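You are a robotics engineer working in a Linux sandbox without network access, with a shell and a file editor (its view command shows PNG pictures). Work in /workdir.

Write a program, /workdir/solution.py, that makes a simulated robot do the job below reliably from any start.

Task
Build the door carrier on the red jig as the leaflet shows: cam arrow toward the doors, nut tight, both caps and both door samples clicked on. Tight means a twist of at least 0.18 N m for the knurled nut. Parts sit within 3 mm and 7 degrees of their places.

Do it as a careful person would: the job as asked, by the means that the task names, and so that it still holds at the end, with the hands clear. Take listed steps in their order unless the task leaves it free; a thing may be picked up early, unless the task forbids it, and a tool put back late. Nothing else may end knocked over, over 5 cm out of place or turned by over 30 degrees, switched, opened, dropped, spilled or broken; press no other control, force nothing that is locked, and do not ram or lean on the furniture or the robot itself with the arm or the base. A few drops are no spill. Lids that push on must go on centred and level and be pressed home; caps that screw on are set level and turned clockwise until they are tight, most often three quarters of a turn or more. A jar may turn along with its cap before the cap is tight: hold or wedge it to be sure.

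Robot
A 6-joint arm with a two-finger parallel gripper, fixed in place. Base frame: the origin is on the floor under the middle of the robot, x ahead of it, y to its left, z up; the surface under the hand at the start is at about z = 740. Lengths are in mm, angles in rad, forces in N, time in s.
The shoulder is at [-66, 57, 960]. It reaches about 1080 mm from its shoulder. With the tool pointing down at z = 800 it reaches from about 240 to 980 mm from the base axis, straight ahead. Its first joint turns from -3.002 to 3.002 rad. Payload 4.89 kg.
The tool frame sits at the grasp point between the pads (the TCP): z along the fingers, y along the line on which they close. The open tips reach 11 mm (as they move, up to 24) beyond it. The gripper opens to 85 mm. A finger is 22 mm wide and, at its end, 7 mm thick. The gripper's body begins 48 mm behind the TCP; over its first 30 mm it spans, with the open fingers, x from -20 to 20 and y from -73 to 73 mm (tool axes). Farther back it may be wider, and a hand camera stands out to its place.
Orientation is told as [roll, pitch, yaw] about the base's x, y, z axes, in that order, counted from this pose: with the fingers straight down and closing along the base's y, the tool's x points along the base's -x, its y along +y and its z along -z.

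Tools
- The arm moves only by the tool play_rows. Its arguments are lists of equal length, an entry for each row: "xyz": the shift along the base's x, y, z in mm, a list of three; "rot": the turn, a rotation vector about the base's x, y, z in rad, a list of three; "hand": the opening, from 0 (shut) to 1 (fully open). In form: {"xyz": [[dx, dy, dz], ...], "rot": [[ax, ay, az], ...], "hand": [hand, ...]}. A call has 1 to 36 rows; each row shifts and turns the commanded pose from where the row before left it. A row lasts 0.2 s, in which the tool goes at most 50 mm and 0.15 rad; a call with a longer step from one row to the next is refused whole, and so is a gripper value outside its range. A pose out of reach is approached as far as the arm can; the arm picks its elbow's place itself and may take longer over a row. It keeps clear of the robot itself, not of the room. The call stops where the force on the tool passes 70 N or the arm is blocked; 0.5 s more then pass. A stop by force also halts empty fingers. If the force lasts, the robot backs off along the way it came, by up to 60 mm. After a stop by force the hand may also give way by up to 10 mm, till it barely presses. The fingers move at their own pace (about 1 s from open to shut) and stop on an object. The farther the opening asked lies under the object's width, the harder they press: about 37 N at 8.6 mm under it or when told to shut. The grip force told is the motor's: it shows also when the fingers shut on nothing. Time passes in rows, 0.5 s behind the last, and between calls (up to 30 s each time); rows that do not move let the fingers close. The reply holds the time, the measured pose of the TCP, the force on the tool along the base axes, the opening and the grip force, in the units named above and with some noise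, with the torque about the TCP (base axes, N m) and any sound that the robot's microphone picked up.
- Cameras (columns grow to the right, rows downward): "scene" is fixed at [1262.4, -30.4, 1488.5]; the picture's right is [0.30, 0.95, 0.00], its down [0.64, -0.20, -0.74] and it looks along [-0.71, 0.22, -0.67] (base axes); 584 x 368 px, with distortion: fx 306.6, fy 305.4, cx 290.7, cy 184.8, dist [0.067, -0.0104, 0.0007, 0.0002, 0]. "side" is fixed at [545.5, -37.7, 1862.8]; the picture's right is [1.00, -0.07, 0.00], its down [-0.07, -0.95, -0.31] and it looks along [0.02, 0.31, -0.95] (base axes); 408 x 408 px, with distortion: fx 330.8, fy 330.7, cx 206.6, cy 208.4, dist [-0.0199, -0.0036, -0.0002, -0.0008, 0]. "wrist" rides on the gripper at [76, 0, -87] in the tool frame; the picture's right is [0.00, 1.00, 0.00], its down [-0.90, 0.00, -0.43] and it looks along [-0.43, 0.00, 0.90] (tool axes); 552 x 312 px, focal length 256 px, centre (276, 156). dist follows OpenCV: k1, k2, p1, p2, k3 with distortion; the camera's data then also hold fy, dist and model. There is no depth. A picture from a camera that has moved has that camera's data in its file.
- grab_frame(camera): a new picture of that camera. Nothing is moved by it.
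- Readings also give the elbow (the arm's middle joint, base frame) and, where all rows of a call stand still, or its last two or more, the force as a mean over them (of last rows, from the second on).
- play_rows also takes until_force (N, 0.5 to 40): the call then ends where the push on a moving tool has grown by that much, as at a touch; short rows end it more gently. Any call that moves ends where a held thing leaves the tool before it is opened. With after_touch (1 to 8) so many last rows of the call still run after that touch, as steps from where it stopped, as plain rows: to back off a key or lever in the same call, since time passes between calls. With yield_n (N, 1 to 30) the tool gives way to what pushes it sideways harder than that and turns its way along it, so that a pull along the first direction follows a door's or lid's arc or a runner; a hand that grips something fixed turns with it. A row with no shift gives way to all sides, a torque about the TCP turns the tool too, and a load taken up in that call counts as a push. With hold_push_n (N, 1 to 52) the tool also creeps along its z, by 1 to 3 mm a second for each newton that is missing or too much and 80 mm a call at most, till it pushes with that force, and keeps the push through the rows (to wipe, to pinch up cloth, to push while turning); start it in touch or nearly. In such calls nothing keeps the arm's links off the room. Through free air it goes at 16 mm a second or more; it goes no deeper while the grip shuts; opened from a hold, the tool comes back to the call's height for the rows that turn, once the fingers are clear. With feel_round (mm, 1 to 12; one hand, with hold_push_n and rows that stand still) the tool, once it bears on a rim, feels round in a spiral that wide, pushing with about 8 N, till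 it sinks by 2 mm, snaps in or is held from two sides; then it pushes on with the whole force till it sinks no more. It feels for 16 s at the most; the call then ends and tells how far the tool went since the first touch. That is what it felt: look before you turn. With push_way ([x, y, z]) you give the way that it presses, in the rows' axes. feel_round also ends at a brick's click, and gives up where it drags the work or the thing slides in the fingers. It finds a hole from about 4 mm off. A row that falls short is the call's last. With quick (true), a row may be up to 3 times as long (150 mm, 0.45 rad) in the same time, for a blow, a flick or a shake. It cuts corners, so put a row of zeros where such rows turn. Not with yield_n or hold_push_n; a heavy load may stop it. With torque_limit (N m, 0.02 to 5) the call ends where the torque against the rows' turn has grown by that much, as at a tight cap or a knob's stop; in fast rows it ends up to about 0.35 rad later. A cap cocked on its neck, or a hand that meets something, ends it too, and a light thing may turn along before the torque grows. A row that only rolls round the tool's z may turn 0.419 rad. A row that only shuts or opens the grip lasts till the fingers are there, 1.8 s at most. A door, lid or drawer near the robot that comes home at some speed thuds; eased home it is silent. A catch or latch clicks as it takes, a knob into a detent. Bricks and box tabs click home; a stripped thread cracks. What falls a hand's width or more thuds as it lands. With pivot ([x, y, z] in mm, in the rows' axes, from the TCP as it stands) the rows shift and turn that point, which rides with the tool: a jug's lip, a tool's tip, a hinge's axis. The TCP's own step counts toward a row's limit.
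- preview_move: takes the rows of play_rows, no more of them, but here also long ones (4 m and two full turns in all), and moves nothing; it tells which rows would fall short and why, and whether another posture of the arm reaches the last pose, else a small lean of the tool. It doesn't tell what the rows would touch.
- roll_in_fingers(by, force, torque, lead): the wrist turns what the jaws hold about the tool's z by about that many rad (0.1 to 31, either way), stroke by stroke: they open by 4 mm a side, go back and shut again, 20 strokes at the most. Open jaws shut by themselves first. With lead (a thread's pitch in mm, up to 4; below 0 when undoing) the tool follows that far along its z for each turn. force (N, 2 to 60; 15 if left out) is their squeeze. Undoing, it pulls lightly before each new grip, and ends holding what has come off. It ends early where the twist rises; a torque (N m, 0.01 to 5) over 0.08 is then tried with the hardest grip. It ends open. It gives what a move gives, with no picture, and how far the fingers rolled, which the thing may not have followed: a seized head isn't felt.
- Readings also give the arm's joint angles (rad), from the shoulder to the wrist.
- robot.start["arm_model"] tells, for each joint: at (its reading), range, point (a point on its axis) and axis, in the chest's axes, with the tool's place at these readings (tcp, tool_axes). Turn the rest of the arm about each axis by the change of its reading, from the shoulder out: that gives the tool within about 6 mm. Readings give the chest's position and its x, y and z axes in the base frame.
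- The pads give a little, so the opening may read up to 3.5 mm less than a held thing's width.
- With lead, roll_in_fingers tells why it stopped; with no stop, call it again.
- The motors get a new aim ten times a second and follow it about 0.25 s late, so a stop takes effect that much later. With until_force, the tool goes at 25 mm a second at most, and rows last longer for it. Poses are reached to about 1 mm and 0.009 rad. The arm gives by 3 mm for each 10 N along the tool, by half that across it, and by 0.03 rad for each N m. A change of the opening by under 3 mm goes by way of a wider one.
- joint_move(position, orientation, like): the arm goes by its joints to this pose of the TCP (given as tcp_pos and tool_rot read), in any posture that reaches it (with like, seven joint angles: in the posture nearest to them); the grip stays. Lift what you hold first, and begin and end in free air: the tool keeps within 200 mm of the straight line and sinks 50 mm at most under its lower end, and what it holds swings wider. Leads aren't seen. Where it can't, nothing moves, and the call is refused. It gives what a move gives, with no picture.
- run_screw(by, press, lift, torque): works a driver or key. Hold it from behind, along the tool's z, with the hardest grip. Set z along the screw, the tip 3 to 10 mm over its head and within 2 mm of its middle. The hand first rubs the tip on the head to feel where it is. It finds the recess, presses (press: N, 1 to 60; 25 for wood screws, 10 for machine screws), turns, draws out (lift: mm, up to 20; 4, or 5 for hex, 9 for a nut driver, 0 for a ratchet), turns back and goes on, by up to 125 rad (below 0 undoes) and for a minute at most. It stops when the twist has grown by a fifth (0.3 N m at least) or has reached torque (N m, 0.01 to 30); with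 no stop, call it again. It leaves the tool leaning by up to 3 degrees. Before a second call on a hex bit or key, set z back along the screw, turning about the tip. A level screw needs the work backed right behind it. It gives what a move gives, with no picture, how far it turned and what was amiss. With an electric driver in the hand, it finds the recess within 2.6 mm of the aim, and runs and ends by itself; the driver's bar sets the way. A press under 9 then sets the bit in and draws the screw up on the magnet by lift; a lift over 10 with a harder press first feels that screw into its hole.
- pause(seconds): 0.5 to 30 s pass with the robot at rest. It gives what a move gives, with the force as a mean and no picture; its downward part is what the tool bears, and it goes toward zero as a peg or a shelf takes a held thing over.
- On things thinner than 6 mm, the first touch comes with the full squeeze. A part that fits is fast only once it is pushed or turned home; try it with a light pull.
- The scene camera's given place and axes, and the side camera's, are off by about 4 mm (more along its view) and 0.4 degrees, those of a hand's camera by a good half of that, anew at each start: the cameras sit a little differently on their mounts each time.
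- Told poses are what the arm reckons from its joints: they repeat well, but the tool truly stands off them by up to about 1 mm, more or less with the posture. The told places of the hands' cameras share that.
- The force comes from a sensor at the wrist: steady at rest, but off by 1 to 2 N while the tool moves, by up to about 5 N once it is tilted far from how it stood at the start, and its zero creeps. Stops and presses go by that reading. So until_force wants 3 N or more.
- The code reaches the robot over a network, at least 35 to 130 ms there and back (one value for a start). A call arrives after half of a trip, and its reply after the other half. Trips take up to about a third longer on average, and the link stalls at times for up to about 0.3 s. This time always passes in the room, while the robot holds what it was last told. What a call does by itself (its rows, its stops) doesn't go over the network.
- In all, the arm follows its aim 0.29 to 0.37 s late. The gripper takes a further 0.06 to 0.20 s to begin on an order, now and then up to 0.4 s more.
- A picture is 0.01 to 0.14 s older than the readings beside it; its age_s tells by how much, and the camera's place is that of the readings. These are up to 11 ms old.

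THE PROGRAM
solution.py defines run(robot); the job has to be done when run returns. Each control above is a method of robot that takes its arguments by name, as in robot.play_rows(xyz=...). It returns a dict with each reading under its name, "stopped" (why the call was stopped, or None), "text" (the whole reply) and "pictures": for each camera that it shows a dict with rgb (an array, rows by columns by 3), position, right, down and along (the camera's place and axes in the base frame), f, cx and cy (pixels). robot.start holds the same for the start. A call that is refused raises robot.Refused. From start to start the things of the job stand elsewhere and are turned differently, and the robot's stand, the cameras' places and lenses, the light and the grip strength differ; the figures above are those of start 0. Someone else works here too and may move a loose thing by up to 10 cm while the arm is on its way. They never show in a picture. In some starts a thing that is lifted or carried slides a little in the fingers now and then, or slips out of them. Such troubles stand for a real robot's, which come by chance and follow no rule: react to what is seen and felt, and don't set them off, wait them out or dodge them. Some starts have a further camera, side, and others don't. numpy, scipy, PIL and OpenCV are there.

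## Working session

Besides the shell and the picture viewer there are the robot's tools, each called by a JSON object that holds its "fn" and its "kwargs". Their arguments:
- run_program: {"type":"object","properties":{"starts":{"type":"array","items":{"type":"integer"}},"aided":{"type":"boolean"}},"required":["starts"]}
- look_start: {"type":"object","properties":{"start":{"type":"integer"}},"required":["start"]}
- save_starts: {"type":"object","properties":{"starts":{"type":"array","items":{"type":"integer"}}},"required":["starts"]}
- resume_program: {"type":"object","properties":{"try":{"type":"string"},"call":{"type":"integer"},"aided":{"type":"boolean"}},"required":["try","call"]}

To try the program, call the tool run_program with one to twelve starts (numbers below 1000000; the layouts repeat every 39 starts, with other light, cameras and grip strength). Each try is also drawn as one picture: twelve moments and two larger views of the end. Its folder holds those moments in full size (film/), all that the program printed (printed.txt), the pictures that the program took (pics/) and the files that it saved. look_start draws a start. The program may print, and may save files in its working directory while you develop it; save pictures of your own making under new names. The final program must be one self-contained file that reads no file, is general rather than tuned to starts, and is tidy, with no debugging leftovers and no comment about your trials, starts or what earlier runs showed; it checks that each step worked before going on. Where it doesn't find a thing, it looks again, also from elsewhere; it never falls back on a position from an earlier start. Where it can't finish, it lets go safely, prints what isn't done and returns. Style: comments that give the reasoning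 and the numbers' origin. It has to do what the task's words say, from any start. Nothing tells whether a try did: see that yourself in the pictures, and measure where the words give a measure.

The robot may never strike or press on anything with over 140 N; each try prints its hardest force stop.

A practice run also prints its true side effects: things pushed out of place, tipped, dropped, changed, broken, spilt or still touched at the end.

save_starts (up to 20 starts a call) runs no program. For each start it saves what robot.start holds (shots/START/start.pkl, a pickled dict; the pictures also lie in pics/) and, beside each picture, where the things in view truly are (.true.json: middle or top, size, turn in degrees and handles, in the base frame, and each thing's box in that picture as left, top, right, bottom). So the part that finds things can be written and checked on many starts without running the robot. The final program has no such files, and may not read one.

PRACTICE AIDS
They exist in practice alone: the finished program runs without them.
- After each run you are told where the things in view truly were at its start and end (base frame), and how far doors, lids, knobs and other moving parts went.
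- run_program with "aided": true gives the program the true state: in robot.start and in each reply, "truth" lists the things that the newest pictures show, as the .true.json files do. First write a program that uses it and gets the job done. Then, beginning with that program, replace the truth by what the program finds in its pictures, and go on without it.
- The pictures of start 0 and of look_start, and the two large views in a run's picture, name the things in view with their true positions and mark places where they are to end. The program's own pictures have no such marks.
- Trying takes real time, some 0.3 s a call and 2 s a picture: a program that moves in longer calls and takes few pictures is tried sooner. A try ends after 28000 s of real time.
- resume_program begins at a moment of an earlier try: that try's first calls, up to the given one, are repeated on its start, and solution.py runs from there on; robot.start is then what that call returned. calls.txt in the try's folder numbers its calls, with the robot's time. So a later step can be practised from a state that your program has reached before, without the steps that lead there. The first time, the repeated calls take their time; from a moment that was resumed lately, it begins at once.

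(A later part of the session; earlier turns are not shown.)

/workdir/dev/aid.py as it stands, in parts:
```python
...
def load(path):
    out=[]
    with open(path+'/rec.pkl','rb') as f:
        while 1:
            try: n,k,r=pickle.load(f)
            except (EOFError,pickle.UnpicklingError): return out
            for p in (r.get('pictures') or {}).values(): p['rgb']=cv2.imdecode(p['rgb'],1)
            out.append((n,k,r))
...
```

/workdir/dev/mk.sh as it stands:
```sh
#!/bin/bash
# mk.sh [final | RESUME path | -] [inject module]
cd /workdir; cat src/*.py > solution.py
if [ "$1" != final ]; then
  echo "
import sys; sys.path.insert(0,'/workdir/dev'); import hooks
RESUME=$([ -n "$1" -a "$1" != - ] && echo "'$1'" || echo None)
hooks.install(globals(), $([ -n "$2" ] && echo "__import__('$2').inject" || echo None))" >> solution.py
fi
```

View /workdir/runs/029_start212/film.png

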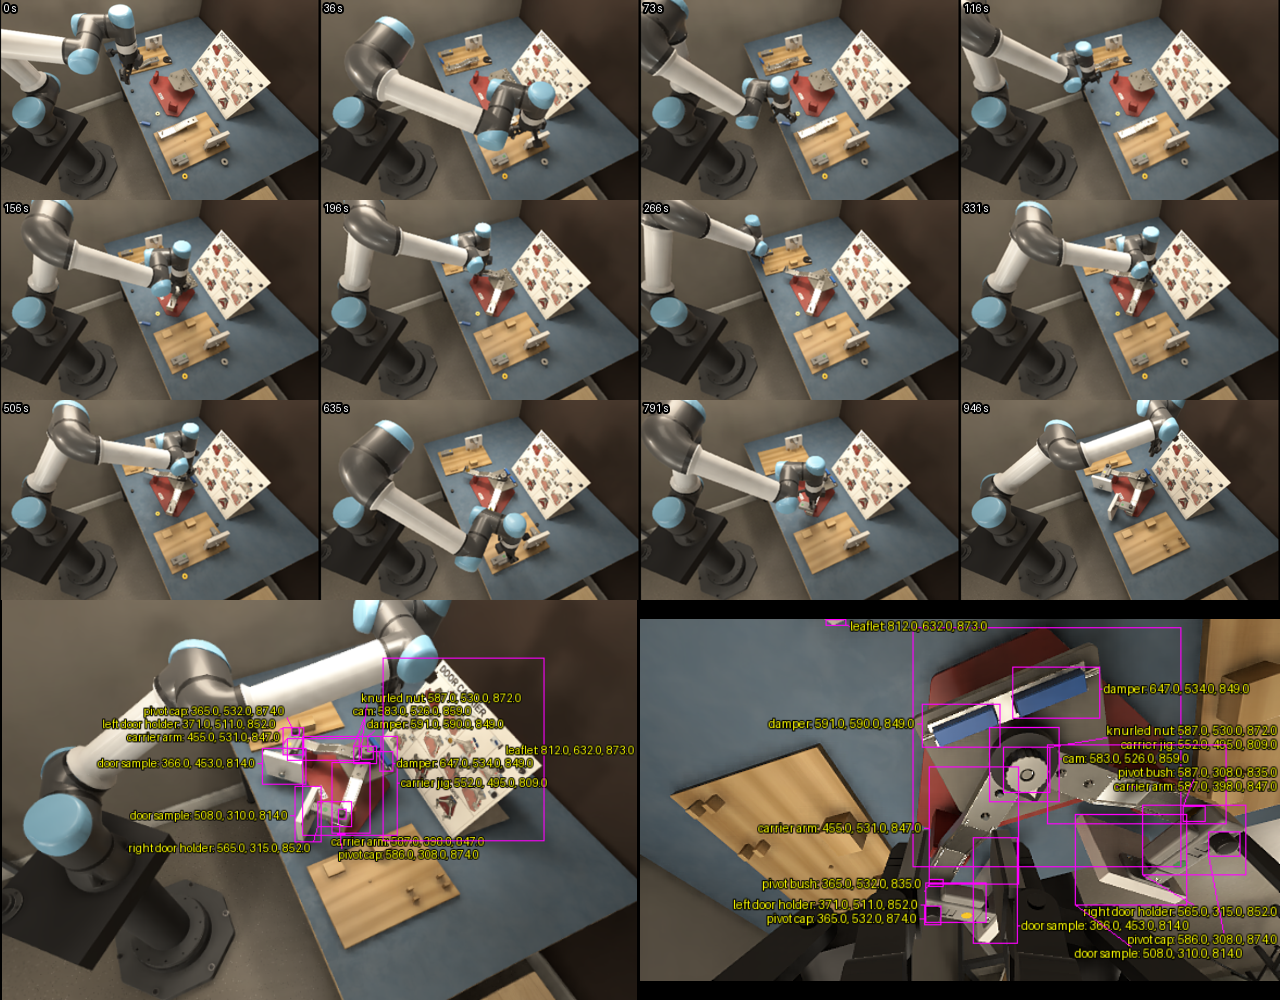

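```bash
cd /workdir; cp -r src src_029; bash dev/mk.sh final; python -m pyflakes solution.py 2>&1 | head; awk 'length>120' solution.py | wc -l; grep -n -i -E "trial|earlier run|start [0-9]|debug|open\(|pickle|truth|todo|sleep" solution.py; grep -n "print(" solution.py; wc solution.py; cat src/c_vision.py
```

```text
python3.13: No module named pyflakes
0
704:        trials = np.r_[np.zeros((1, 6)), dice.normal(size=(1200, 6))]
705:        votes = np.zeros(len(trials))
709:            shift = e.jacobian(apply(T, pivot), axes)[some] @ (trials * doubt).T
712:        far = (((moved + trials * doubt) / np.maximum(sigma, 1e-9)) ** 2).sum(1)
713:        best = trials[np.argmax(votes / sum(e.count for e in found) - 0.004 * far)] * doubt
2563:                print(f"{name}: {trouble}")
2573:            print(f"{step.name}: on")
2597:        print(f"Giving up: {trouble}. Not done: {', '.join(step.name for step in job.to_do) or 'everything'}.")
2599:        print("The door carrier is built.")
  2600  17276 135095 solution.py


# ======================================================================================
# Pictures, and fitting a shape's edges to them
# ======================================================================================

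# Colours as (log red/green, log blue/green), counted from the table's own blue, which takes
# out the light's and the camera's cast. Shadows leave these alone. Black and white are "grey".
COLOURS = {"table": [(0, 0)], "wood": [(0.33, -0.45)], "red": [(0.58, -0.16), (0.9, -0.2)],
           "blue": [(-0.16, 0.23)], "brass": [(0.38, -0.85)], "grey": [(0.18, -0.16)],
           "robot": [(-0.17, 0.03)]}


def chroma(rgb):
    logs = np.log(cv2.GaussianBlur(rgb.astype(np.float32), (0, 0), 0.7) + 8)
    return logs[..., ::2] - logs[..., 1:2]


class Camera:
    """What all pictures of one camera share: the correction of its told pose, and its cast."""

    def __init__(self):
        self.mount = np.eye(4)
        self.cast = np.array([-0.13, 0.07])  # the table in neutral light

    def learn_cast(self, seen):
        """Take the table's colour from chroma samples, of which most are the table's."""
        self.cast = np.median(seen, axis=0)
        for _ in range(4):
            off = np.linalg.norm(seen - self.cast, axis=1)
            self.cast = np.median(seen[off < off.min() + 0.07], axis=0)


class View:
    """One picture with the pose of its camera (x right, y down, z along the view)."""

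    def __init__(self, picture, camera=None, opening=None):
        self.f, self.centre = picture["f"], np.array([picture["cx"], picture["cy"]])
        rgb = np.ascontiguousarray(picture["rgb"])
        if "dist" in picture:
            lens = np.array([[self.f, 0, picture["cx"]], [0, picture["fy"], picture["cy"]], [0, 0, 1]])
            ideal = np.array([[self.f, 0, picture["cx"]], [0, self.f, picture["cy"]], [0, 0, 1]])
            rgb = cv2.undistort(rgb, lens, np.array(picture["dist"], float), None, ideal)
        self.rgb, self.camera = rgb, camera or Camera()
        axes = Rotation.from_matrix(np.array([picture[k] for k in ("right", "down", "along")]).T)
        self.told = pose(picture["position"], axes.as_matrix())
        self.screens = []  # (shape, pose) of what stands before everything else
        if opening is not None:
            self.screens.append((finger_shape(round(opening)), self.told @ inv(HAND_CAMERA)))

    def levels(self):
        return self.rgb.astype(np.float32)

    def tones(self):
        """For each of the COLOURS, and for "white" and "dark", how well each pixel matches it (0 to 1)."""
        seen = chroma(self.rgb) - self.camera.cast.astype(np.float32)
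        far = np.array([np.min([np.hypot(seen[..., 0] - a, seen[..., 1] - b) for a, b in spots], axis=0)
                        for spots in COLOURS.values()])
        share = np.exp((far.min(0) - far) / 0.025)
        tones = dict(zip(COLOURS, (share / share.sum(0)).astype(np.float16)))
        light = self.rgb.mean(2)
        tones["table"] *= self.rgb.min(2) < 215  # overexposed white has lost its cast
        tones["white"] = tones["grey"] * (light > 1.25 * np.average(light, weights=tones["table"] + 1e-4))
        tones["dark"] = tones["grey"] - tones["white"]
        return tones

    def grain(self):
        """Two maps of the edges: their strength (0 to 1) times cos and sin of twice their normal's angle."""
        smooth = cv2.GaussianBlur(self.levels, (0, 0), 1)
        dy, dx = np.gradient(smooth, axis=(0, 1))
        xx, yy, xy = ((a * b).sum(2) for a, b in ((dx, dx), (dy, dy), (dx, dy)))
        return np.array([xx - yy, 2 * xy]) / (xx + yy + (0.045 * (smooth.mean(2) + 25)) ** 2)

    @property
    def T(self):
        return self.told @ self.camera.mount

    @property
    def eye(self):
        return self.T[:3, 3]

    def project(self, points):
        q = apply(inv(self.T), points)
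        return self.centre + self.f * q[..., :2] / np.maximum(q[..., 2:], 1.0)

    def trace(self, shape, T, index):
        """Where these edge samples of a shape at T show, and their normals in the picture."""
        points = apply(T, shape.points[index])
        pixels = self.project(points)
        tangent = unit(self.project(points + 0.2 * shape.along[index] @ T[:3, :3].T) - pixels)
        return pixels, tangent[:, ::-1] * (1, -1)

    def shift(self, shape, A, B):
        """By how many px the most moved of a shape's visible edges show elsewhere at pose B than at A."""
        index = shape.visible(A, self.eye)
        index = index[self.sees(apply(A, shape.points[index]))]
        pixels, normals = self.trace(shape, A, index)
        moved = self.project(apply(B, shape.points[index])) - pixels
        return np.percentile(np.r_[0, np.abs((moved * normals).sum(1))], 95)

    def rays(self, pixels):
        p = (np.asarray(pixels, float) - self.centre) / self.f
        return np.concatenate([p, np.ones_like(p[..., :1])], -1) @ self.T[:3, :3].T

    def on_level(self, pixels, z):
        rays = self.rays(pixels)
        return self.eye + rays * (z - self.eye[2]) / np.minimum(rays[..., 2:], -1e-3)

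    def inside(self, pixels, margin=2.0):
        size = np.array(self.rgb.shape[1::-1])
        return ((pixels > margin) & (pixels < size - 1 - margin)).all(-1)

    def sees(self, points, others=()):
        """Which points lie in the picture, behind neither the hand nor the other things."""
        seen = self.inside(self.project(points))
        for shape, T in [*self.screens, *others]:
            if seen.any():
                seen[seen] = ~shape.hides(T, self.eye, points[seen])
        return seen

    def colours(self, pixels):
        p = np.asarray(pixels, np.float32)
        grid = p.reshape(-1, p.shape[-2] if p.ndim > 2 else 1, 2)
        out = cv2.remap(self.levels, grid, None, cv2.INTER_LINEAR, borderMode=cv2.BORDER_REPLICATE)
        return out.reshape(*p.shape[:-1], 3)

    def tone_at(self, colour, points):
        x, y = np.rint(self.project(points)).astype(int).T
        rows, columns = self.rgb.shape[:2]
        return self.tones[colour][y.clip(0, rows - 1), x.clip(0, columns - 1)].astype(float)

    def mask(self, solids, T):
        """The pixels that these solids of a thing at T cover."""
        corners = [apply(T, solid.reshape(-1, 3)) for solid in solids]
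        ahead = [c for c in corners if ((c - self.eye) @ self.T[:3, 2]).max() > 5]
        return painted(self.rgb.shape[:2], map(self.project, ahead))


def painted(size, point_sets):
    """A mask of the convex hulls of some sets of (column, row) points."""
    out = np.zeros(size, np.uint8)
    for points in point_sets:
        hull = cv2.convexHull(np.clip(points, -2e4, 2e4).astype(np.float32))
        cv2.fillConvexPoly(out, np.round(hull * 8).astype(np.int32), 1, shift=3)
    return out


class Edges:
    """A shape's visible edge samples in one view, with the contrast along their normals."""

    STEP = 0.5  # px between the entries of a profile

    def __init__(self, view, shape, T, others, reach):
        index = shape.visible(T, view.eye)
        self.index = index = index[view.sees(apply(T, shape.points[index]), others)]
        self.count = len(index)
        if not self.count:
            return
        self.points = points = apply(T, shape.points[index])
        self.pixels, self.normal = view.trace(shape, T, index)
        tangent = self.normal[:, ::-1] * (-1, 1)
        # pixels along the normal for each mm that a point moves
        q = apply(inv(view.T), points)
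        self.gain = (np.c_[self.normal, -(self.normal * q[:, :2]).sum(1) / q[:, 2]]
                     * view.f / q[:, 2:]) @ view.T[:3, :3].T
        self.offsets = np.arange(-np.ceil(reach), np.ceil(reach) + 0.01, self.STEP)
        s = np.r_[self.offsets[0] - [1, 0.5], self.offsets, self.offsets[-1] + [0.5, 1]]
        line = self.pixels[:, None] + s[:, None] * self.normal[:, None]
        left, mid, right = view.colours([line + k * tangent[:, None] for k in (-1, 0, 1)])
        strip = (left + mid + right) / 3
        across = np.linalg.norm(strip[:, 4:] - strip[:, :-4], axis=2)
        along = np.linalg.norm(ndimage.uniform_filter1d(left - right, 3, axis=1)[:, 2:-2], axis=2)
        self.slope = across
        # Contrast against the local brightness; edges that cross the sample's do not count.
        contrast = np.maximum(across - 0.6 * along, 0) / (strip[:, 2:-2].mean(2) + 25)
        peak = across >= ndimage.maximum_filter1d(across, 5, axis=1)
        peak[:, [0, -1]] = False
        self.strength = peak * contrast ** 2 / (contrast ** 2 + 0.12 ** 2)

    def jacobian(self, origin, axes):
        """Pixels per mm of shift and per rad of turn about `origin`, along the given axes."""
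        return np.c_[self.gain @ axes, np.cross(self.points - origin, self.gain) @ axes]

    def spread(self, width):
        """Profiles in which a peak also counts, for less, up to `width` px beside it."""
        out = self.strength.copy()
        for k in range(1, int(width / self.STEP) + 1):
            fade = 1 - (k * self.STEP / (width + self.STEP)) ** 2
            out[:, k:] = np.maximum(out[:, k:], fade * self.strength[:, :-k])
            out[:, :-k] = np.maximum(out[:, :-k], fade * self.strength[:, k:])
        return out

    def match(self, width):
        """Offset (px) and weight of the best peak near each sample."""
        vote = self.strength / (1 + (self.offsets / width) ** 2) ** 2
        best = np.clip(vote.argmax(1), 1, len(self.offsets) - 2)
        row = np.arange(self.count)
        a, b, c = (self.slope[row, best + k] for k in (-1, 0, 1))
        fine = np.clip(0.5 * (a - c) / np.minimum(a - 2 * b + c, -1e-3), -1, 1)
        return self.offsets[best] + fine * self.STEP, vote[row, best]


class Fit:
    def __init__(self, T, score, count):
        self.T, self.score, self.count = T, score, count


def nudged(T, delta, origin, axes):
    return pose(origin + axes @ delta[:3], axes @ delta[3:]) @ shifted(T, -origin)


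def fit(shape, T, views, sigma, others=(), axes=None, pivot=None, search=True):
    """The pose near T at which the shape's edges lie best on those of the pictures.

    sigma: how far T may be off (three mm, three rad; 0 keeps that freedom fixed), along
    `axes` and about `pivot` (a point of the shape). A coarse vote over many poses comes
    first, so that a neighbouring edge does not catch the fit; least squares follow.
    The score is the share of the visible edges that was found.
    """
    sigma = np.asarray(sigma, float)
    axes = np.eye(3) if axes is None else axes
    pivot = shape.middle if pivot is None else np.asarray(pivot, float)
    dice = np.random.default_rng(0)
    moved = np.zeros(6)

    def edges(reach):
        found = [Edges(v, shape, T, others, reach) for v in views]
        return [e for e in found if e.count]

    doubt = sigma
    while search:
        scale = max(v.f / np.linalg.norm(v.eye - apply(T, pivot)) for v in views)
        reach = 2.5 * scale * np.hypot(doubt[:3].max(), doubt[3:].max() * shape.radius * 0.7)
        if reach < 3:
            break
        found = edges(min(reach, 40) + 2)
        if not found:
            break
        trials = np.r_[np.zeros((1, 6)), dice.normal(size=(1200, 6))]
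        votes = np.zeros(len(trials))
        for e in found:
            some = np.unique(np.linspace(0, e.count - 1, 160).astype(int))
            table = np.pad(e.spread(max(1.0, reach / 6))[some], ((0, 0), (1, 1)))
            shift = e.jacobian(apply(T, pivot), axes)[some] @ (trials * doubt).T
            column = np.clip(np.rint((shift - e.offsets[0]) / e.STEP) + 1, 0, table.shape[1] - 1).astype(int)
            votes += np.take_along_axis(table, column, 1).mean(0) * e.count
        far = (((moved + trials * doubt) / np.maximum(sigma, 1e-9)) ** 2).sum(1)
        best = trials[np.argmax(votes / sum(e.count for e in found) - 0.004 * far)] * doubt
        T, moved, doubt = nudged(T, best, apply(T, pivot), axes), moved + best, doubt / 3
    score = count = 0
    for width in (2.0, 1.5, 1.0, 1.0):
        found = edges(4)
        count = sum(e.count for e in found)
        if count < 8:
            return Fit(T, 0.0, count)
        J = np.concatenate([e.jacobian(apply(T, pivot), axes) for e in found]) * sigma
        offset, weight = np.concatenate([e.match(width) for e in found], axis=1)
        score = np.concatenate([e.match(1.5)[1] for e in found]).mean()
        # The samples of an edge err alike (bevels, glints), so a view counts for 25 samples of 1 px at most.
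        weight /= np.concatenate([np.full(e.count, 1 + e.count / 25) for e in found])
        step = np.linalg.solve((J.T * weight) @ J + np.eye(6),
                               J.T @ (weight * offset) - moved / np.maximum(sigma, 1e-9)) * sigma
        T, moved = nudged(T, step, apply(T, pivot), axes), moved + step
    return Fit(T, score, count)


def calibrate(shape, T, views):
    """Correct the hand camera's mount on a shape seen from several sides.

    Returns the shape's pose. Each view may be off by a little on its own, as the arm's
    reckoning differs with its posture.
    """
    # how far off the mount (3 mm, 0.3 degrees), the level shape and the single views may be
    sigma = np.r_[[2.5] * 3, [0.005] * 3, 8, 8, 0.4, 0.001, 0.001, 0.05, [0.3] * (3 * len(views))]
    moved = np.r_[np.zeros(12), *[(fit(shape, T, [v], [4, 4, 3, 0, 0, 0]).T - T)[:3, 3] for v in views]]
    for width in (3, 3, 2.5, 2, 1.5, 1.2, 1, 1):
        normal, pull = np.eye(len(sigma)), -moved / sigma
        for k, view in enumerate(views):
            own = slice(12 + 3 * k, 15 + 3 * k)
            edges = Edges(view, shape, shifted(T, moved[own]), (), 2 * width + 2)
            if edges.count:
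                offset, weight = edges.match(width)
                J = np.zeros((edges.count, len(sigma)))
                J[:, :6] = -edges.jacobian(view.eye, view.T[:3, :3])
                J[:, 6:12], J[:, own] = edges.jacobian(T[:3, 3], np.eye(3)), edges.gain
                J *= sigma
                normal, pull = normal + (J.T * weight) @ J, pull + J.T @ (weight * offset)
        step = np.linalg.solve(normal, pull) * sigma
        views[0].camera.mount = views[0].camera.mount @ pose(step[:3], step[3:6])
        T, moved = nudged(T, step[6:12], T[:3, 3], np.eye(3)), moved + step
    return T
```

```bash
cd /workdir; for d in runs/02[789]_start*; do grep -v -E "^cpu|is built|: on$" $d/printed.txt | sort | uniq -c | sed "s|^|${d#runs/} |"; done; cd dev; python - <<'E'
from aid import *
for d in sorted(glob.glob('/workdir/runs/029_*'))[:12]:
    L=load(d)
    r=[x for x in L if x[0]=='roll_in_fingers']
    print(d[-3:],len(r),r[-1][2]['stopped'][:200])
print(r[-1][2]['text'])
E
```

```text
027_start163       1 left damper: the damper is not seen in its seat
027_start168       1 left holder: the left holder slipped out of the fingers
027_start168       1 right damper: the damper slipped out of the fingers
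027_start171       1 left bush: the bush slipped out of the fingers
027_start171       1 left holder: the left holder slipped out of the fingers
027_start171       1 search for the parts: the hand was stopped on its way: stopped in row 6: the force on the tool passed its limit at 70 N (the readings are from after the stop); the commanded pose is now the measured one
027_start172       1 left damper: the damper is not where it was
027_start172       1 left holder: the left holder slipped out of the fingers
027_start194       1 left arm: the arm is not seen in its seat
027_start194       1 left arm: the arm slipped out of the fingers
028_start159       1 left holder: the left holder is not where it was
028_start160       1 Giving up: the right holder did not work out in 8 attempts. Not done: right holder, left holder, right cap, left cap, right door, left door.
028_start160       7 right holder: no grip takes the right holder to its seat
028_start160       1 right holder: the right holder slipped out of the fingers
028_start169       1 nut: the nut slipped out of the fingers
028_start184       1 right arm: the arm is not seen in its seat
028_start193       1 right holder: the right holder is not seen in its seat
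029_start212       1 left holder: the left holder slipped out of the fingers
029_start218       1 left bush: the bush slipped out of the fingers
195 3 the twist at the wrist rose to the torque asked for
196 3 the twist at the wrist rose to the torque asked for
201 3 the twist at the wrist rose to the torque asked for
203 3 the twist at the wrist rose to the torque asked for
204 3 the twist at the wrist rose to the torque asked for
212 3 the twist at the wrist rose to the torque asked for
215 3 the twist at the wrist rose to the torque asked for
216 3 the twist at the wrist rose to the torque asked for
218 3 the twist at the wrist rose to the torque asked for
220 3 the twist at the wrist rose to the torque asked for
221 3 the twist at the wrist rose to the torque asked for
224 3 the twist at the wrist rose to the torque asked for
time: 545.2
tcp_pos: [658.0, 459.4, 893.5]
tool_rot: [-0.009, -0.005, 0.865]
contact_force: [0.2, 0.2, -0.1]
mean force: [0.29, 0.16, -0.12]
moment: [-0.03, 0.03, 0.0]
opening: 50.6
finger_force: 0.0
joint angles: [0.478, 0.71, 0.0, 1.248, 1.965, 1.576, -0.387]
elbow: [303.1, 133.9, 1282.1]
chest position: [0.1, -0.1, 959.9]
chest axes: [[1.0, 0.0, 0.0], [0.0, 1.0, 0.0], [0.0, 0.0, 1.0]]
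fingers rolled: 3.979
strokes: 4
stopped: the twist at the wrist rose to the torque asked for
```

{"fn": "run_program", "kwargs": {"starts": [301,302,303,304,305,306,307,308,309,310,311,312]}}

```text
start 301: the program ran to its end; ended at 958 s after 382 calls; force stops 0; side effects: none; picture: runs/030_start301/film.png
truly, at the start (base frame, mm): carrier jig middle [740.0, -240.0, 809.0], turned -90.0 degrees; carrier arm middle [629.0, 36.0, 791.0], turned -176.0 degrees; damper middle [513.0, 87.0, 761.0], turned 17.0 degrees; pivot bush middle [815.0, 42.0, 756.0], turned -111.0 degrees; left door holder middle [550.0, 185.0, 765.0], turned 94.0 degrees; carrier arm middle [633.0, -504.0, 791.0], turned -176.0 degrees; damper middle [567.0, -265.0, 749.0], turned -104.0 degrees; pivot bush middle [519.0, -352.0, 744.0], turned 162.0 degrees; right door holder middle [576.0, -663.0, 765.0], turned 94.0 degrees; cam middle [917.0, 66.0, 746.0], turned 119.0 degrees; pivot cap middle [731.0, 100.0, 759.0], turned -62.0 degrees; door sample middle [750.0, 179.0, 802.0], turned -176.0 degrees; pivot cap middle [472.0, -446.0, 747.0], turned 45.0 degrees; door sample middle [773.0, -627.0, 802.0], turned 4.0 degrees; knurled nut middle [852.0, -463.0, 747.0], turned -169.0 degrees; parts board middle [659.0, 119.0, 762.0], turned -86.0 degrees
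truly, at the end (base frame, mm): carrier jig middle [739.0, -241.0, 809.0], turned -90.0 degrees; carrier arm middle [697.0, -147.0, 847.0], turned 134.0 degrees; damper middle [834.0, -202.0, 849.0], turned 90.0 degrees; pivot bush middle [634.0, -82.0, 835.0], turned -47.0 degrees; left door holder middle [624.0, -102.0, 852.0], turned -44.0 degrees; carrier arm middle [695.0, -334.0, 847.0], turned -135.0 degrees; damper middle [833.0, -280.0, 849.0], turned -90.0 degrees; pivot bush middle [631.0, -398.0, 835.0], turned 59.0 degrees; right door holder middle [620.0, -378.0, 852.0], turned -134.0 degrees; cam middle [782.0, -241.0, 859.0], turned -90.0 degrees; pivot cap middle [634.0, -82.0, 874.0], turned -130.0 degrees; door sample middle [579.0, -138.0, 814.0], turned -44.0 degrees; pivot cap middle [631.0, -397.0, 874.0], turned 46.0 degrees; door sample middle [574.0, -343.0, 814.0], turned -134.0 degrees; knurled nut middle [789.0, -241.0, 872.0], turned -66.0 degrees; leaflet middle [1025.0, -218.0, 873.0], turned -89.0 degrees
right arm: on
left arm: on
right damper: on
left damper: on
cam: on
nut: on
right bush: on
left bush: the bush slipped out of the fingers
left bush: on
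right holder: on
left holder: on
right cap: on
left cap: on
right door: on
left door: on
The door carrier is built.

start 302: the program ran to its end; ended at 944 s after 357 calls; force stops 0; side effects: none; picture: runs/030_start302/film.png
truly, at the start (base frame, mm): carrier jig middle [622.0, 425.0, 809.0], turned -45.0 degrees; carrier arm middle [355.0, 522.0, 791.0], turned -136.0 degrees; damper middle [473.0, 737.0, 749.0], turned -42.0 degrees; pivot bush middle [546.0, 675.0, 744.0], turned 109.0 degrees; left door holder middle [198.0, 585.0, 765.0], turned 134.0 degrees; carrier arm middle [733.0, 136.0, 791.0], turned -133.0 degrees; damper middle [815.0, 151.0, 761.0], turned 53.0 degrees; pivot bush middle [545.0, 191.0, 744.0], turned 155.0 degrees; right door holder middle [801.0, -18.0, 765.0], turned 137.0 degrees; cam middle [227.0, 507.0, 758.0], turned -21.0 degrees; pivot cap middle [393.0, 385.0, 747.0], turned -79.0 degrees; door sample middle [356.0, 709.0, 802.0], turned -136.0 degrees; pivot cap middle [590.0, 151.0, 747.0], turned -21.0 degrees; door sample middle [920.0, 143.0, 802.0], turned 47.0 degrees; knurled nut middle [925.0, 22.0, 747.0], turned -82.0 degrees; parts board middle [325.0, 605.0, 762.0], turned -46.0 degrees
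truly, at the end (base frame, mm): carrier jig middle [623.0, 425.0, 809.0], turned -45.0 degrees; carrier arm middle [525.0, 460.0, 847.0], turned 180.0 degrees; damper middle [661.0, 520.0, 849.0], turned 135.0 degrees; pivot bush middle [435.0, 461.0, 835.0], turned 108.0 degrees; left door holder middle [441.0, 440.0, 852.0], turned -1.0 degrees; carrier arm middle [657.0, 329.0, 847.0], turned -90.0 degrees; damper middle [718.0, 463.0, 849.0], turned -45.0 degrees; pivot bush middle [658.0, 239.0, 835.0], turned -104.0 degrees; right door holder middle [637.0, 245.0, 852.0], turned -91.0 degrees; cam middle [653.0, 455.0, 859.0], turned -46.0 degrees; pivot cap middle [435.0, 461.0, 874.0], turned 40.0 degrees; door sample middle [434.0, 383.0, 814.0], turned -1.0 degrees; pivot cap middle [658.0, 238.0, 874.0], turned -36.0 degrees; door sample middle [579.0, 240.0, 814.0], turned -91.0 degrees; knurled nut middle [658.0, 460.0, 872.0], turned -40.0 degrees; leaflet middle [744.0, 708.0, 873.0], turned -42.0 degrees
right arm: on
left arm: on
right damper: on
left damper: on
cam: on
nut: on
right bush: the bush slipped out of the fingers
right bush: on
left bush: on
right holder: on
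left holder: on
right cap: on
left cap: on
right door: on
left door: on
The door carrier is built.

start 303: the program ran to its end; ended at 1102 s after 440 calls; force stops 0; side effects: none; picture: runs/030_start303/film.png
truly, at the start (base frame, mm): carrier jig middle [552.0, 566.0, 809.0], turned -45.0 degrees; carrier arm middle [331.0, 655.0, 791.0], turned -134.0 degrees; damper middle [244.0, 683.0, 761.0], turned -38.0 degrees; pivot bush middle [174.0, 579.0, 744.0], turned -23.0 degrees; left door holder middle [174.0, 716.0, 765.0], turned 136.0 degrees; carrier arm middle [675.0, 302.0, 791.0], turned -139.0 degrees; damper middle [550.0, 346.0, 749.0], turned -69.0 degrees; pivot bush middle [575.0, 211.0, 751.0], turned 66.0 degrees; right door holder middle [727.0, 142.0, 765.0], turned 131.0 degrees; cam middle [415.0, 430.0, 746.0], turned 73.0 degrees; pivot cap middle [237.0, 531.0, 747.0], turned 69.0 degrees; door sample middle [329.0, 842.0, 802.0], turned -134.0 degrees; pivot cap middle [662.0, 154.0, 759.0], turned 103.0 degrees; door sample middle [862.0, 290.0, 802.0], turned 41.0 degrees; knurled nut middle [838.0, 433.0, 756.0], turned -77.0 degrees; parts board middle [756.0, 266.0, 762.0], turned -49.0 degrees
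truly, at the end (base frame, mm): carrier jig middle [552.0, 566.0, 809.0], turned -45.0 degrees; carrier arm middle [455.0, 602.0, 847.0], turned 180.0 degrees; damper middle [647.0, 605.0, 849.0], turned -46.0 degrees; pivot bush middle [364.0, 602.0, 835.0], turned -47.0 degrees; left door holder middle [370.0, 581.0, 852.0], turned -1.0 degrees; carrier arm middle [587.0, 469.0, 847.0], turned -90.0 degrees; damper middle [591.0, 660.0, 849.0], turned 135.0 degrees; right door holder middle [565.0, 386.0, 852.0], turned -90.0 degrees; cam middle [582.0, 596.0, 859.0], turned -45.0 degrees; pivot cap middle [364.0, 602.0, 874.0], turned 84.0 degrees; door sample middle [363.0, 524.0, 814.0], turned -1.0 degrees; pivot cap middle [586.0, 379.0, 874.0], turned 125.0 degrees; door sample middle [508.0, 380.0, 814.0], turned -90.0 degrees; knurled nut middle [587.0, 601.0, 872.0], turned -91.0 degrees; leaflet middle [654.0, 835.0, 873.0], turned -52.0 degrees; parts board middle [300.0, 738.0, 762.0], turned -44.0 degrees
right arm: on
left arm: the arm slipped out of the fingers
left arm: on
right damper: on
left damper: on
cam: on
nut: on
right bush: on
left bush: the bush slipped out of the fingers
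left bush: on
right holder: on
left holder: on
right cap: on
left cap: on
right door: on
left door: on
The door carrier is built.

start 304: the program ran to its end; ended at 999 s after 376 calls; force stops 0; side effects: none; picture: runs/030_start304/film.png
truly, at the start (base frame, mm): carrier jig middle [552.0, 566.0, 809.0], turned -45.0 degrees; carrier arm middle [289.0, 663.0, 791.0], turned -130.0 degrees; damper middle [346.0, 635.0, 749.0], turned 45.0 degrees; pivot bush middle [295.0, 498.0, 744.0], turned 105.0 degrees; left door holder middle [127.0, 710.0, 765.0], turned 140.0 degrees; carrier arm middle [653.0, 319.0, 791.0], turned -136.0 degrees; damper middle [529.0, 210.0, 747.0], turned -96.0 degrees; pivot bush middle [768.0, 487.0, 752.0], turned -1.0 degrees; right door holder middle [711.0, 161.0, 765.0], turned 134.0 degrees; cam middle [454.0, 903.0, 746.0], turned 146.0 degrees; pivot cap middle [219.0, 726.0, 759.0], turned 76.0 degrees; door sample middle [271.0, 849.0, 802.0], turned -130.0 degrees; pivot cap middle [518.0, 276.0, 747.0], turned 172.0 degrees; door sample middle [839.0, 315.0, 802.0], turned 44.0 degrees; knurled nut middle [878.0, 215.0, 747.0], turned -133.0 degrees
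truly, at the end (base frame, mm): carrier jig middle [551.0, 566.0, 809.0], turned -45.0 degrees; carrier arm middle [455.0, 602.0, 847.0], turned 180.0 degrees; damper middle [591.0, 661.0, 849.0], turned 134.0 degrees; pivot bush middle [586.0, 379.0, 835.0], turned -165.0 degrees; left door holder middle [371.0, 582.0, 852.0], turned 0.0 degrees; carrier arm middle [586.0, 470.0, 847.0], turned -90.0 degrees; damper middle [646.0, 605.0, 849.0], turned -45.0 degrees; pivot bush middle [365.0, 603.0, 835.0], turned -132.0 degrees; right door holder middle [565.0, 386.0, 852.0], turned -89.0 degrees; cam middle [582.0, 596.0, 859.0], turned -45.0 degrees; door sample middle [364.0, 524.0, 814.0], turned 0.0 degrees; pivot cap middle [586.0, 379.0, 874.0], turned -167.0 degrees; door sample middle [508.0, 379.0, 814.0], turned -89.0 degrees; knurled nut middle [587.0, 601.0, 872.0], turned 138.0 degrees; leaflet middle [757.0, 727.0, 873.0], turned -51.0 degrees; parts board middle [251.0, 742.0, 762.0], turned -40.0 degrees
right arm: on
left arm: on
right damper: on
left damper: on
cam: on
nut: on
right bush: on
left bush: on
right holder: on
left holder: on
right cap: on
left cap: on
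right door: on
left door: on
The door carrier is built.

start 305: the program ran to its end; ended at 1150 s after 446 calls; force stops 0; side effects: none; picture: runs/030_start305/film.png
truly, at the start (base frame, mm): carrier jig middle [658.0, 389.0, 809.0], turned -45.0 degrees; carrier arm middle [417.0, 532.0, 791.0], turned -137.0 degrees; damper middle [182.0, 496.0, 749.0], turned 159.0 degrees; pivot bush middle [341.0, 655.0, 756.0], turned 68.0 degrees; left door holder middle [263.0, 601.0, 765.0], turned 133.0 degrees; carrier arm middle [755.0, 147.0, 791.0], turned -135.0 degrees; damper middle [785.0, 57.0, 761.0], turned -42.0 degrees; pivot bush middle [594.0, 147.0, 744.0], turned -3.0 degrees; right door holder middle [817.0, -10.0, 765.0], turned 135.0 degrees; cam middle [556.0, 695.0, 754.0], turned 80.0 degrees; pivot cap middle [360.0, 326.0, 747.0], turned 147.0 degrees; door sample middle [425.0, 719.0, 802.0], turned -137.0 degrees; pivot cap middle [678.0, -4.0, 747.0], turned 81.0 degrees; door sample middle [942.0, 147.0, 802.0], turned 45.0 degrees; knurled nut middle [950.0, 11.0, 747.0], turned -42.0 degrees; parts board middle [390.0, 616.0, 762.0], turned -47.0 degrees
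truly, at the end (base frame, mm): carrier jig middle [657.0, 389.0, 809.0], turned -45.0 degrees; carrier arm middle [560.0, 424.0, 847.0], turned 180.0 degrees; damper middle [696.0, 484.0, 849.0], turned 134.0 degrees; pivot bush middle [469.0, 425.0, 835.0], turned 38.0 degrees; left door holder middle [476.0, 404.0, 852.0], turned 0.0 degrees; carrier arm middle [692.0, 293.0, 847.0], turned -90.0 degrees; damper middle [751.0, 429.0, 849.0], turned -45.0 degrees; pivot bush middle [693.0, 203.0, 835.0], turned -3.0 degrees; right door holder middle [671.0, 209.0, 852.0], turned -90.0 degrees; cam middle [687.0, 419.0, 859.0], turned -45.0 degrees; pivot cap middle [692.0, 203.0, 874.0], turned 141.0 degrees; door sample middle [469.0, 346.0, 814.0], turned 0.0 degrees; pivot cap middle [470.0, 425.0, 874.0], turned 152.0 degrees; door sample middle [614.0, 203.0, 814.0], turned -90.0 degrees; knurled nut middle [692.0, 424.0, 872.0], turned -3.0 degrees; leaflet middle [916.0, 516.0, 873.0], turned -36.0 degrees
right arm: on
left arm: on
right damper: on
left damper: the damper slipped out of the fingers
left damper: on
cam: on
nut: on
right bush: on
left bush: on
right holder: on
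left holder: on
right cap: on
left cap: on
right door: on
left door: on
The door carrier is built.

start 306: the program ran to its end; ended at 1063 s after 404 calls; force stops 0; side effects: none; picture: runs/030_start306/film.png
truly, at the start (base frame, mm): carrier jig middle [542.0, 417.0, 809.0], turned -59.0 degrees; carrier arm middle [357.0, 598.0, 791.0], turned -138.0 degrees; left door holder middle [204.0, 667.0, 765.0], turned 132.0 degrees; carrier arm middle [720.0, 254.0, 791.0], turned -135.0 degrees; damper middle [851.0, 80.0, 749.0], turned -115.0 degrees; pivot bush middle [715.0, 514.0, 744.0], turned 51.0 degrees; right door holder middle [782.0, 97.0, 765.0], turned 135.0 degrees; cam middle [521.0, 728.0, 756.0], turned -123.0 degrees; pivot cap middle [237.0, 728.0, 759.0], turned 131.0 degrees; door sample middle [365.0, 785.0, 802.0], turned -138.0 degrees; pivot cap middle [738.0, 19.0, 747.0], turned 67.0 degrees; door sample middle [907.0, 253.0, 802.0], turned 45.0 degrees; knurled nut middle [966.0, 362.0, 747.0], turned -101.0 degrees
truly, at the end (base frame, mm): carrier jig middle [542.0, 415.0, 809.0], turned -60.0 degrees; carrier arm middle [457.0, 474.0, 847.0], turned 165.0 degrees; damper middle [643.0, 429.0, 849.0], turned -60.0 degrees; left door holder middle [371.0, 476.0, 852.0], turned -14.0 degrees; carrier arm middle [551.0, 312.0, 847.0], turned -105.0 degrees; damper middle [603.0, 497.0, 849.0], turned 120.0 degrees; pivot bush middle [529.0, 225.0, 835.0], turned 154.0 degrees; right door holder middle [509.0, 236.0, 852.0], turned -104.0 degrees; cam middle [578.0, 437.0, 859.0], turned -60.0 degrees; pivot cap middle [370.0, 498.0, 874.0], turned -147.0 degrees; door sample middle [351.0,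 422.0, 814.0], turned -14.0 degrees; pivot cap middle [528.0, 225.0, 874.0], turned 44.0 degrees; door sample middle [452.0, 243.0, 814.0], turned -104.0 degrees; knurled nut middle [584.0, 440.0, 872.0], turned 57.0 degrees; leaflet middle [851.0, 616.0, 873.0], turned -50.0 degrees
right arm: on
left arm: on
right damper: on
left damper: on
cam: on
nut: the nut slipped out of the fingers
nut: the nut slipped out of the fingers
nut: on
right bush: on
left bush: the bush slipped out of the fingers
left bush: on
right holder: on
left holder: on
right cap: on
left cap: on
right door: on
left door: on
The door carrier is built.

start 307: the program ran to its end; ended at 1134 s after 433 calls; force stops 0; side effects: none; picture: runs/030_start307/film.png
truly, at the start (base frame, mm): carrier jig middle [744.0, 542.0, 809.0], turned 137.0 degrees; carrier arm middle [489.0, 657.0, 791.0], turned -143.0 degrees; damper middle [340.0, 544.0, 749.0], turned -62.0 degrees; pivot bush middle [605.0, 696.0, 752.0], turned 99.0 degrees; left door holder middle [342.0, 738.0, 765.0], turned 127.0 degrees; carrier arm middle [824.0, 297.0, 791.0], turned -135.0 degrees; damper middle [586.0, 299.0, 749.0], turned -69.0 degrees; pivot bush middle [922.0, 215.0, 756.0], turned 139.0 degrees; right door holder middle [885.0, 140.0, 765.0], turned 135.0 degrees; cam middle [646.0, 832.0, 752.0], turned -53.0 degrees; pivot cap middle [272.0, 623.0, 747.0], turned -153.0 degrees; door sample middle [513.0, 842.0, 802.0], turned -143.0 degrees; pivot cap middle [839.0, 46.0, 747.0], turned -23.0 degrees; door sample middle [1011.0, 295.0, 802.0], turned 45.0 degrees; knurled nut middle [939.0, 85.0, 747.0], turned 170.0 degrees
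truly, at the end (base frame, mm): carrier jig middle [679.0, 473.0, 809.0], turned 137.0 degrees; carrier arm middle [641.0, 569.0, 847.0], turned 92.0 degrees; damper middle [585.0, 432.0, 849.0], turned 137.0 degrees; pivot bush middle [866.0, 443.0, 835.0], turned -84.0 degrees; left door holder middle [860.0, 464.0, 852.0], turned -180.0 degrees; carrier arm middle [776.0, 440.0, 847.0], turned 1.0 degrees; damper middle [643.0, 378.0, 849.0], turned -43.0 degrees; pivot bush middle [638.0, 659.0, 835.0], turned 156.0 degrees; right door holder middle [659.0, 652.0, 852.0], turned 90.0 degrees; cam middle [649.0, 442.0, 859.0], turned 137.0 degrees; pivot cap middle [638.0, 659.0, 874.0], turned 74.0 degrees; door sample middle [866.0, 521.0, 814.0], turned -180.0 degrees; pivot cap middle [866.0, 443.0, 874.0], turned -148.0 degrees; door sample middle [716.0, 659.0, 814.0], turned 90.0 degrees; knurled nut middle [645.0, 437.0, 872.0], turned 32.0 degrees; parts board middle [906.0, 266.0, 762.0], turned -45.0 degrees
right arm: on
left arm: on
right damper: on
left damper: on
cam: on
nut: on
right bush: on
left bush: on
right holder: on
left holder: on
right cap: on
left cap: on
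right door: the hand met something on its way down
right door: on
left door: on
The door carrier is built.

start 308: the program ran to its end; ended at 945 s after 361 calls; force stops 0; side effects: none; picture: runs/030_start308/film.png
truly, at the start (base frame, mm): carrier jig middle [729.0, 460.0, 809.0], turned -45.0 degrees; carrier arm middle [491.0, 561.0, 791.0], turned -132.0 degrees; damper middle [535.0, 337.0, 749.0], turned -148.0 degrees; pivot bush middle [381.0, 477.0, 751.0], turned 68.0 degrees; left door holder middle [332.0, 615.0, 765.0], turned 138.0 degrees; carrier arm middle [827.0, 199.0, 791.0], turned -133.0 degrees; damper middle [634.0, 344.0, 749.0], turned -61.0 degrees; pivot bush middle [927.0, 158.0, 756.0], turned -125.0 degrees; right door holder middle [895.0, 45.0, 765.0], turned 137.0 degrees; cam middle [588.0, 708.0, 758.0], turned -139.0 degrees; pivot cap middle [291.0, 518.0, 747.0], turned -94.0 degrees; door sample middle [482.0, 747.0, 802.0], turned -132.0 degrees; pivot cap middle [940.0, 299.0, 759.0], turned -133.0 degrees; door sample middle [1013.0, 207.0, 802.0], turned 47.0 degrees; knurled nut middle [951.0, 357.0, 759.0], turned 86.0 degrees; parts board middle [457.0, 642.0, 762.0], turned -42.0 degrees
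truly, at the end (base frame, mm): carrier jig middle [729.0, 460.0, 809.0], turned -45.0 degrees; carrier arm middle [632.0, 495.0, 847.0], turned 180.0 degrees; damper middle [823.0, 499.0, 849.0], turned -45.0 degrees; pivot bush middle [542.0, 496.0, 835.0], turned 21.0 degrees; left door holder middle [548.0, 475.0, 852.0], turned -1.0 degrees; carrier arm middle [764.0, 363.0, 847.0], turned -90.0 degrees; damper middle [767.0, 555.0, 849.0], turned 135.0 degrees; pivot bush middle [765.0, 273.0, 835.0], turned -34.0 degrees; right door holder middle [744.0, 280.0, 852.0], turned -91.0 degrees; cam middle [759.0, 491.0, 859.0], turned -45.0 degrees; pivot cap middle [542.0, 496.0, 874.0], turned -5.0 degrees; door sample middle [540.0, 418.0, 814.0], turned -1.0 degrees; pivot cap middle [765.0, 273.0, 874.0], turned -133.0 degrees; door sample middle [687.0, 274.0, 814.0], turned -91.0 degrees; knurled nut middle [764.0, 495.0, 872.0], turned 98.0 degrees; leaflet middle [862.0, 691.0, 873.0], turned -45.0 degrees
right arm: on
left arm: on
right damper: on
left damper: on
cam: on
nut: on
right bush: on
left bush: on
right holder: on
left holder: on
right cap: on
left cap: on
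right door: on
left door: on
The door carrier is built.

start 309: the program ran to its end; ended at 933 s after 348 calls; force stops 0; side effects: none; picture: runs/030_start309/film.png
truly, at the start (base frame, mm): carrier jig middle [693.0, 495.0, 809.0], turned -45.0 degrees; carrier arm middle [427.0, 616.0, 791.0], turned -139.0 degrees; damper middle [347.0, 485.0, 749.0], turned -134.0 degrees; pivot bush middle [447.0, 493.0, 744.0], turned 60.0 degrees; left door holder middle [274.0, 688.0, 765.0], turned 131.0 degrees; carrier arm middle [791.0, 253.0, 791.0], turned -135.0 degrees; damper middle [713.0, 251.0, 749.0], turned -149.0 degrees; pivot bush middle [558.0, 299.0, 744.0], turned -12.0 degrees; right door holder middle [852.0, 97.0, 765.0], turned 135.0 degrees; cam middle [575.0, 748.0, 758.0], turned 38.0 degrees; pivot cap middle [600.0, 812.0, 747.0], turned 168.0 degrees; door sample middle [438.0, 803.0, 802.0], turned -139.0 degrees; pivot cap middle [654.0, 209.0, 747.0], turned -103.0 degrees; door sample middle [978.0, 253.0, 802.0], turned 45.0 degrees; knurled nut middle [1020.0, 151.0, 747.0], turned 38.0 degrees; parts board middle [402.0, 701.0, 762.0], turned -49.0 degrees
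truly, at the end (base frame, mm): carrier jig middle [693.0, 495.0, 809.0], turned -45.0 degrees; carrier arm middle [596.0, 531.0, 847.0], turned 180.0 degrees; damper middle [788.0, 534.0, 849.0], turned -45.0 degrees; pivot bush middle [506.0, 531.0, 835.0], turned 60.0 degrees; left door holder middle [512.0, 510.0, 852.0], turned 0.0 degrees; carrier arm middle [728.0, 398.0, 847.0], turned -90.0 degrees; damper middle [732.0, 591.0, 849.0], turned 135.0 degrees; pivot bush middle [727.0, 308.0, 835.0], turned 78.0 degrees; right door holder middle [707.0, 314.0, 852.0], turned -91.0 degrees; cam middle [724.0, 525.0, 859.0], turned -45.0 degrees; pivot cap middle [506.0, 531.0, 874.0], turned -178.0 degrees; door sample middle [506.0, 453.0, 814.0], turned 0.0 degrees; pivot cap middle [727.0, 308.0, 874.0], turned -82.0 degrees; door sample middle [649.0, 310.0, 814.0], turned -91.0 degrees; knurled nut middle [728.0, 530.0, 872.0], turned -15.0 degrees; leaflet middle [940.0, 650.0, 873.0], turned -56.0 degrees
right arm: on
left arm: on
right damper: on
left damper: on
cam: on
nut: on
right bush: on
left bush: on
right holder: on
left holder: on
right cap: on
left cap: on
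right door: on
left door: on
The door carrier is built.

start 310: the program ran to its end; ended at 1094 s after 419 calls; force stops 0; side effects: none; picture: runs/030_start310/film.png
truly, at the start (base frame, mm): carrier jig middle [552.0, 495.0, 809.0], turned -45.0 degrees; carrier arm middle [310.0, 593.0, 791.0], turned -135.0 degrees; damper middle [209.0, 790.0, 749.0], turned -116.0 degrees; pivot bush middle [109.0, 725.0, 744.0], turned -37.0 degrees; left door holder middle [153.0, 654.0, 765.0], turned 135.0 degrees; carrier arm middle [649.0, 253.0, 791.0], turned -135.0 degrees; damper middle [423.0, 370.0, 749.0], turned 167.0 degrees; pivot bush middle [611.0, 281.0, 753.0], turned -137.0 degrees; right door holder middle [711.0, 97.0, 765.0], turned 135.0 degrees; cam middle [188.0, 579.0, 758.0], turned -158.0 degrees; pivot cap middle [324.0, 532.0, 750.0], turned -139.0 degrees; door sample middle [309.0, 780.0, 802.0], turned -135.0 degrees; pivot cap middle [517.0, 166.0, 747.0], turned -15.0 degrees; door sample middle [836.0, 253.0, 802.0], turned 45.0 degrees; knurled nut middle [836.0, 110.0, 747.0], turned 113.0 degrees; parts board middle [732.0, 223.0, 762.0], turned -45.0 degrees
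truly, at the end (base frame, mm): carrier jig middle [551.0, 495.0, 809.0], turned -45.0 degrees; carrier arm middle [454.0, 530.0, 847.0], turned -180.0 degrees; damper middle [589.0, 590.0, 849.0], turned 135.0 degrees; pivot bush middle [588.0, 309.0, 835.0], turned 39.0 degrees; left door holder middle [369.0, 508.0, 852.0], turned 0.0 degrees; carrier arm middle [587.0, 398.0, 847.0], turned -90.0 degrees; damper middle [646.0, 534.0, 849.0], turned -45.0 degrees; pivot bush middle [364.0, 530.0, 835.0], turned -9.0 degrees; right door holder middle [567.0, 315.0, 852.0], turned -91.0 degrees; cam middle [581.0, 525.0, 859.0], turned -45.0 degrees; pivot cap middle [363.0, 529.0, 874.0], turned -131.0 degrees; door sample middle [362.0, 451.0, 814.0], turned 0.0 degrees; pivot cap middle [588.0, 308.0, 874.0], turned 7.0 degrees; door sample middle [510.0, 309.0, 814.0], turned -91.0 degrees; knurled nut middle [586.0, 530.0, 872.0], turned 178.0 degrees; leaflet middle [825.0, 624.0, 873.0], turned -29.0 degrees
right arm: on
left arm: on
right damper: on
left damper: on
cam: on
nut: on
right bush: on
left bush: on
right holder: on
left holder: on
right cap: on
left cap: the cap slipped out of the fingers
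left cap: on
right door: on
left door: on
The door carrier is built.

start 311: the program ran to its end; ended at 907 s after 352 calls; force stops 0; side effects: none; picture: runs/030_start311/film.png
truly, at the start (base frame, mm): carrier jig middle [552.0, 495.0, 809.0], turned -45.0 degrees; carrier arm middle [318.0, 611.0, 791.0], turned -134.0 degrees; damper middle [350.0, 370.0, 749.0], turned 5.0 degrees; pivot bush middle [185.0, 507.0, 744.0], turned 73.0 degrees; left door holder middle [160.0, 670.0, 765.0], turned 136.0 degrees; carrier arm middle [638.0, 262.0, 791.0], turned -136.0 degrees; damper middle [437.0, 255.0, 749.0], turned -18.0 degrees; pivot bush middle [957.0, 325.0, 744.0], turned 127.0 degrees; right door holder middle [697.0, 104.0, 765.0], turned 134.0 degrees; cam middle [312.0, 465.0, 746.0], turned -94.0 degrees; pivot cap middle [107.0, 731.0, 747.0], turned -161.0 degrees; door sample middle [314.0, 798.0, 802.0], turned -134.0 degrees; pivot cap middle [842.0, 120.0, 747.0], turned 159.0 degrees; door sample middle [824.0, 258.0, 802.0], turned 44.0 degrees; knurled nut middle [837.0, 380.0, 747.0], turned 163.0 degrees; parts board middle [720.0, 230.0, 762.0], turned -46.0 degrees
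truly, at the end (base frame, mm): carrier jig middle [551.0, 495.0, 809.0], turned -45.0 degrees; carrier arm middle [454.0, 531.0, 847.0], turned 180.0 degrees; damper middle [590.0, 590.0, 849.0], turned 135.0 degrees; pivot bush middle [364.0, 532.0, 835.0], turned 75.0 degrees; left door holder middle [370.0, 510.0, 852.0], turned -1.0 degrees; carrier arm middle [586.0, 399.0, 847.0], turned -90.0 degrees; damper middle [645.0, 534.0, 849.0], turned -45.0 degrees; pivot bush middle [587.0, 309.0, 835.0], turned -129.0 degrees; right door holder middle [565.0, 316.0, 852.0], turned -90.0 degrees; cam middle [581.0, 525.0, 859.0], turned -44.0 degrees; pivot cap middle [363.0, 531.0, 874.0], turned -88.0 degrees; door sample middle [363.0, 453.0, 814.0], turned -1.0 degrees; pivot cap middle [586.0, 309.0, 874.0], turned -178.0 degrees; door sample middle [508.0, 309.0, 814.0], turned -90.0 degrees; knurled nut middle [586.0, 530.0, 872.0], turned 145.0 degrees; leaflet middle [818.0, 636.0, 873.0], turned -48.0 degrees
right arm: on
left arm: on
right damper: on
left damper: on
cam: on
nut: on
right bush: on
left bush: on
right holder: on
left holder: on
right cap: on
left cap: on
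right door: on
left door: on
The door carrier is built.

start 312: the program ran to its end; ended at 961 s after 355 calls; force stops 0; side effects: none; picture: runs/030_start312/film.png
truly, at the start (base frame, mm): carrier jig middle [587.0, 389.0, 809.0], turned -45.0 degrees; carrier arm middle [337.0, 492.0, 791.0], turned -134.0 degrees; damper middle [247.0, 524.0, 761.0], turned 36.0 degrees; pivot bush middle [221.0, 778.0, 744.0], turned -43.0 degrees; left door holder middle [180.0, 552.0, 765.0], turned 136.0 degrees; carrier arm middle [685.0, 147.0, 791.0], turned -135.0 degrees; damper middle [847.0, 25.0, 760.0], turned 112.0 degrees; pivot bush middle [880.0, 324.0, 744.0], turned 163.0 degrees; right door holder middle [746.0, -10.0, 765.0], turned 135.0 degrees; cam middle [479.0, 639.0, 757.0], turned -81.0 degrees; pivot cap middle [289.0, 573.0, 759.0], turned 97.0 degrees; door sample middle [335.0, 679.0, 802.0], turned -134.0 degrees; pivot cap middle [523.0, 162.0, 747.0], turned -51.0 degrees; door sample middle [872.0, 147.0, 802.0], turned 45.0 degrees; knurled nut middle [933.0, 75.0, 747.0], turned 121.0 degrees; parts board middle [306.0, 574.0, 762.0], turned -44.0 degrees
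truly, at the end (base frame, mm): carrier jig middle [533.0, 351.0, 809.0], turned -46.0 degrees; carrier arm middle [436.0, 387.0, 847.0], turned 179.0 degrees; damper middle [573.0, 445.0, 849.0], turned 134.0 degrees; pivot bush middle [346.0, 389.0, 835.0], turned -44.0 degrees; left door holder middle [353.0, 368.0, 852.0], turned 0.0 degrees; carrier arm middle [568.0, 253.0, 847.0], turned -91.0 degrees; damper middle [629.0, 389.0, 849.0], turned -45.0 degrees; pivot bush middle [567.0, 163.0, 835.0], turned -77.0 degrees; right door holder middle [546.0, 170.0, 852.0], turned -92.0 degrees; cam middle [564.0, 381.0, 859.0], turned -45.0 degrees; pivot cap middle [567.0, 163.0, 874.0], turned 141.0 degrees; door sample middle [347.0, 310.0, 814.0], turned 0.0 degrees; pivot cap middle [346.0, 389.0, 874.0], turned 83.0 degrees; door sample middle [489.0, 165.0, 814.0], turned -92.0 degrees; knurled nut middle [569.0, 386.0, 872.0], turned 7.0 degrees; leaflet middle [763.0, 580.0, 873.0], turned -44.0 degrees
right arm: on
left arm: on
right damper: on
left damper: on
cam: on
nut: on
right bush: on
left bush: on
right holder: on
left holder: on
right cap: on
left cap: on
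right door: on
left door: on
The door carrier is built.
```

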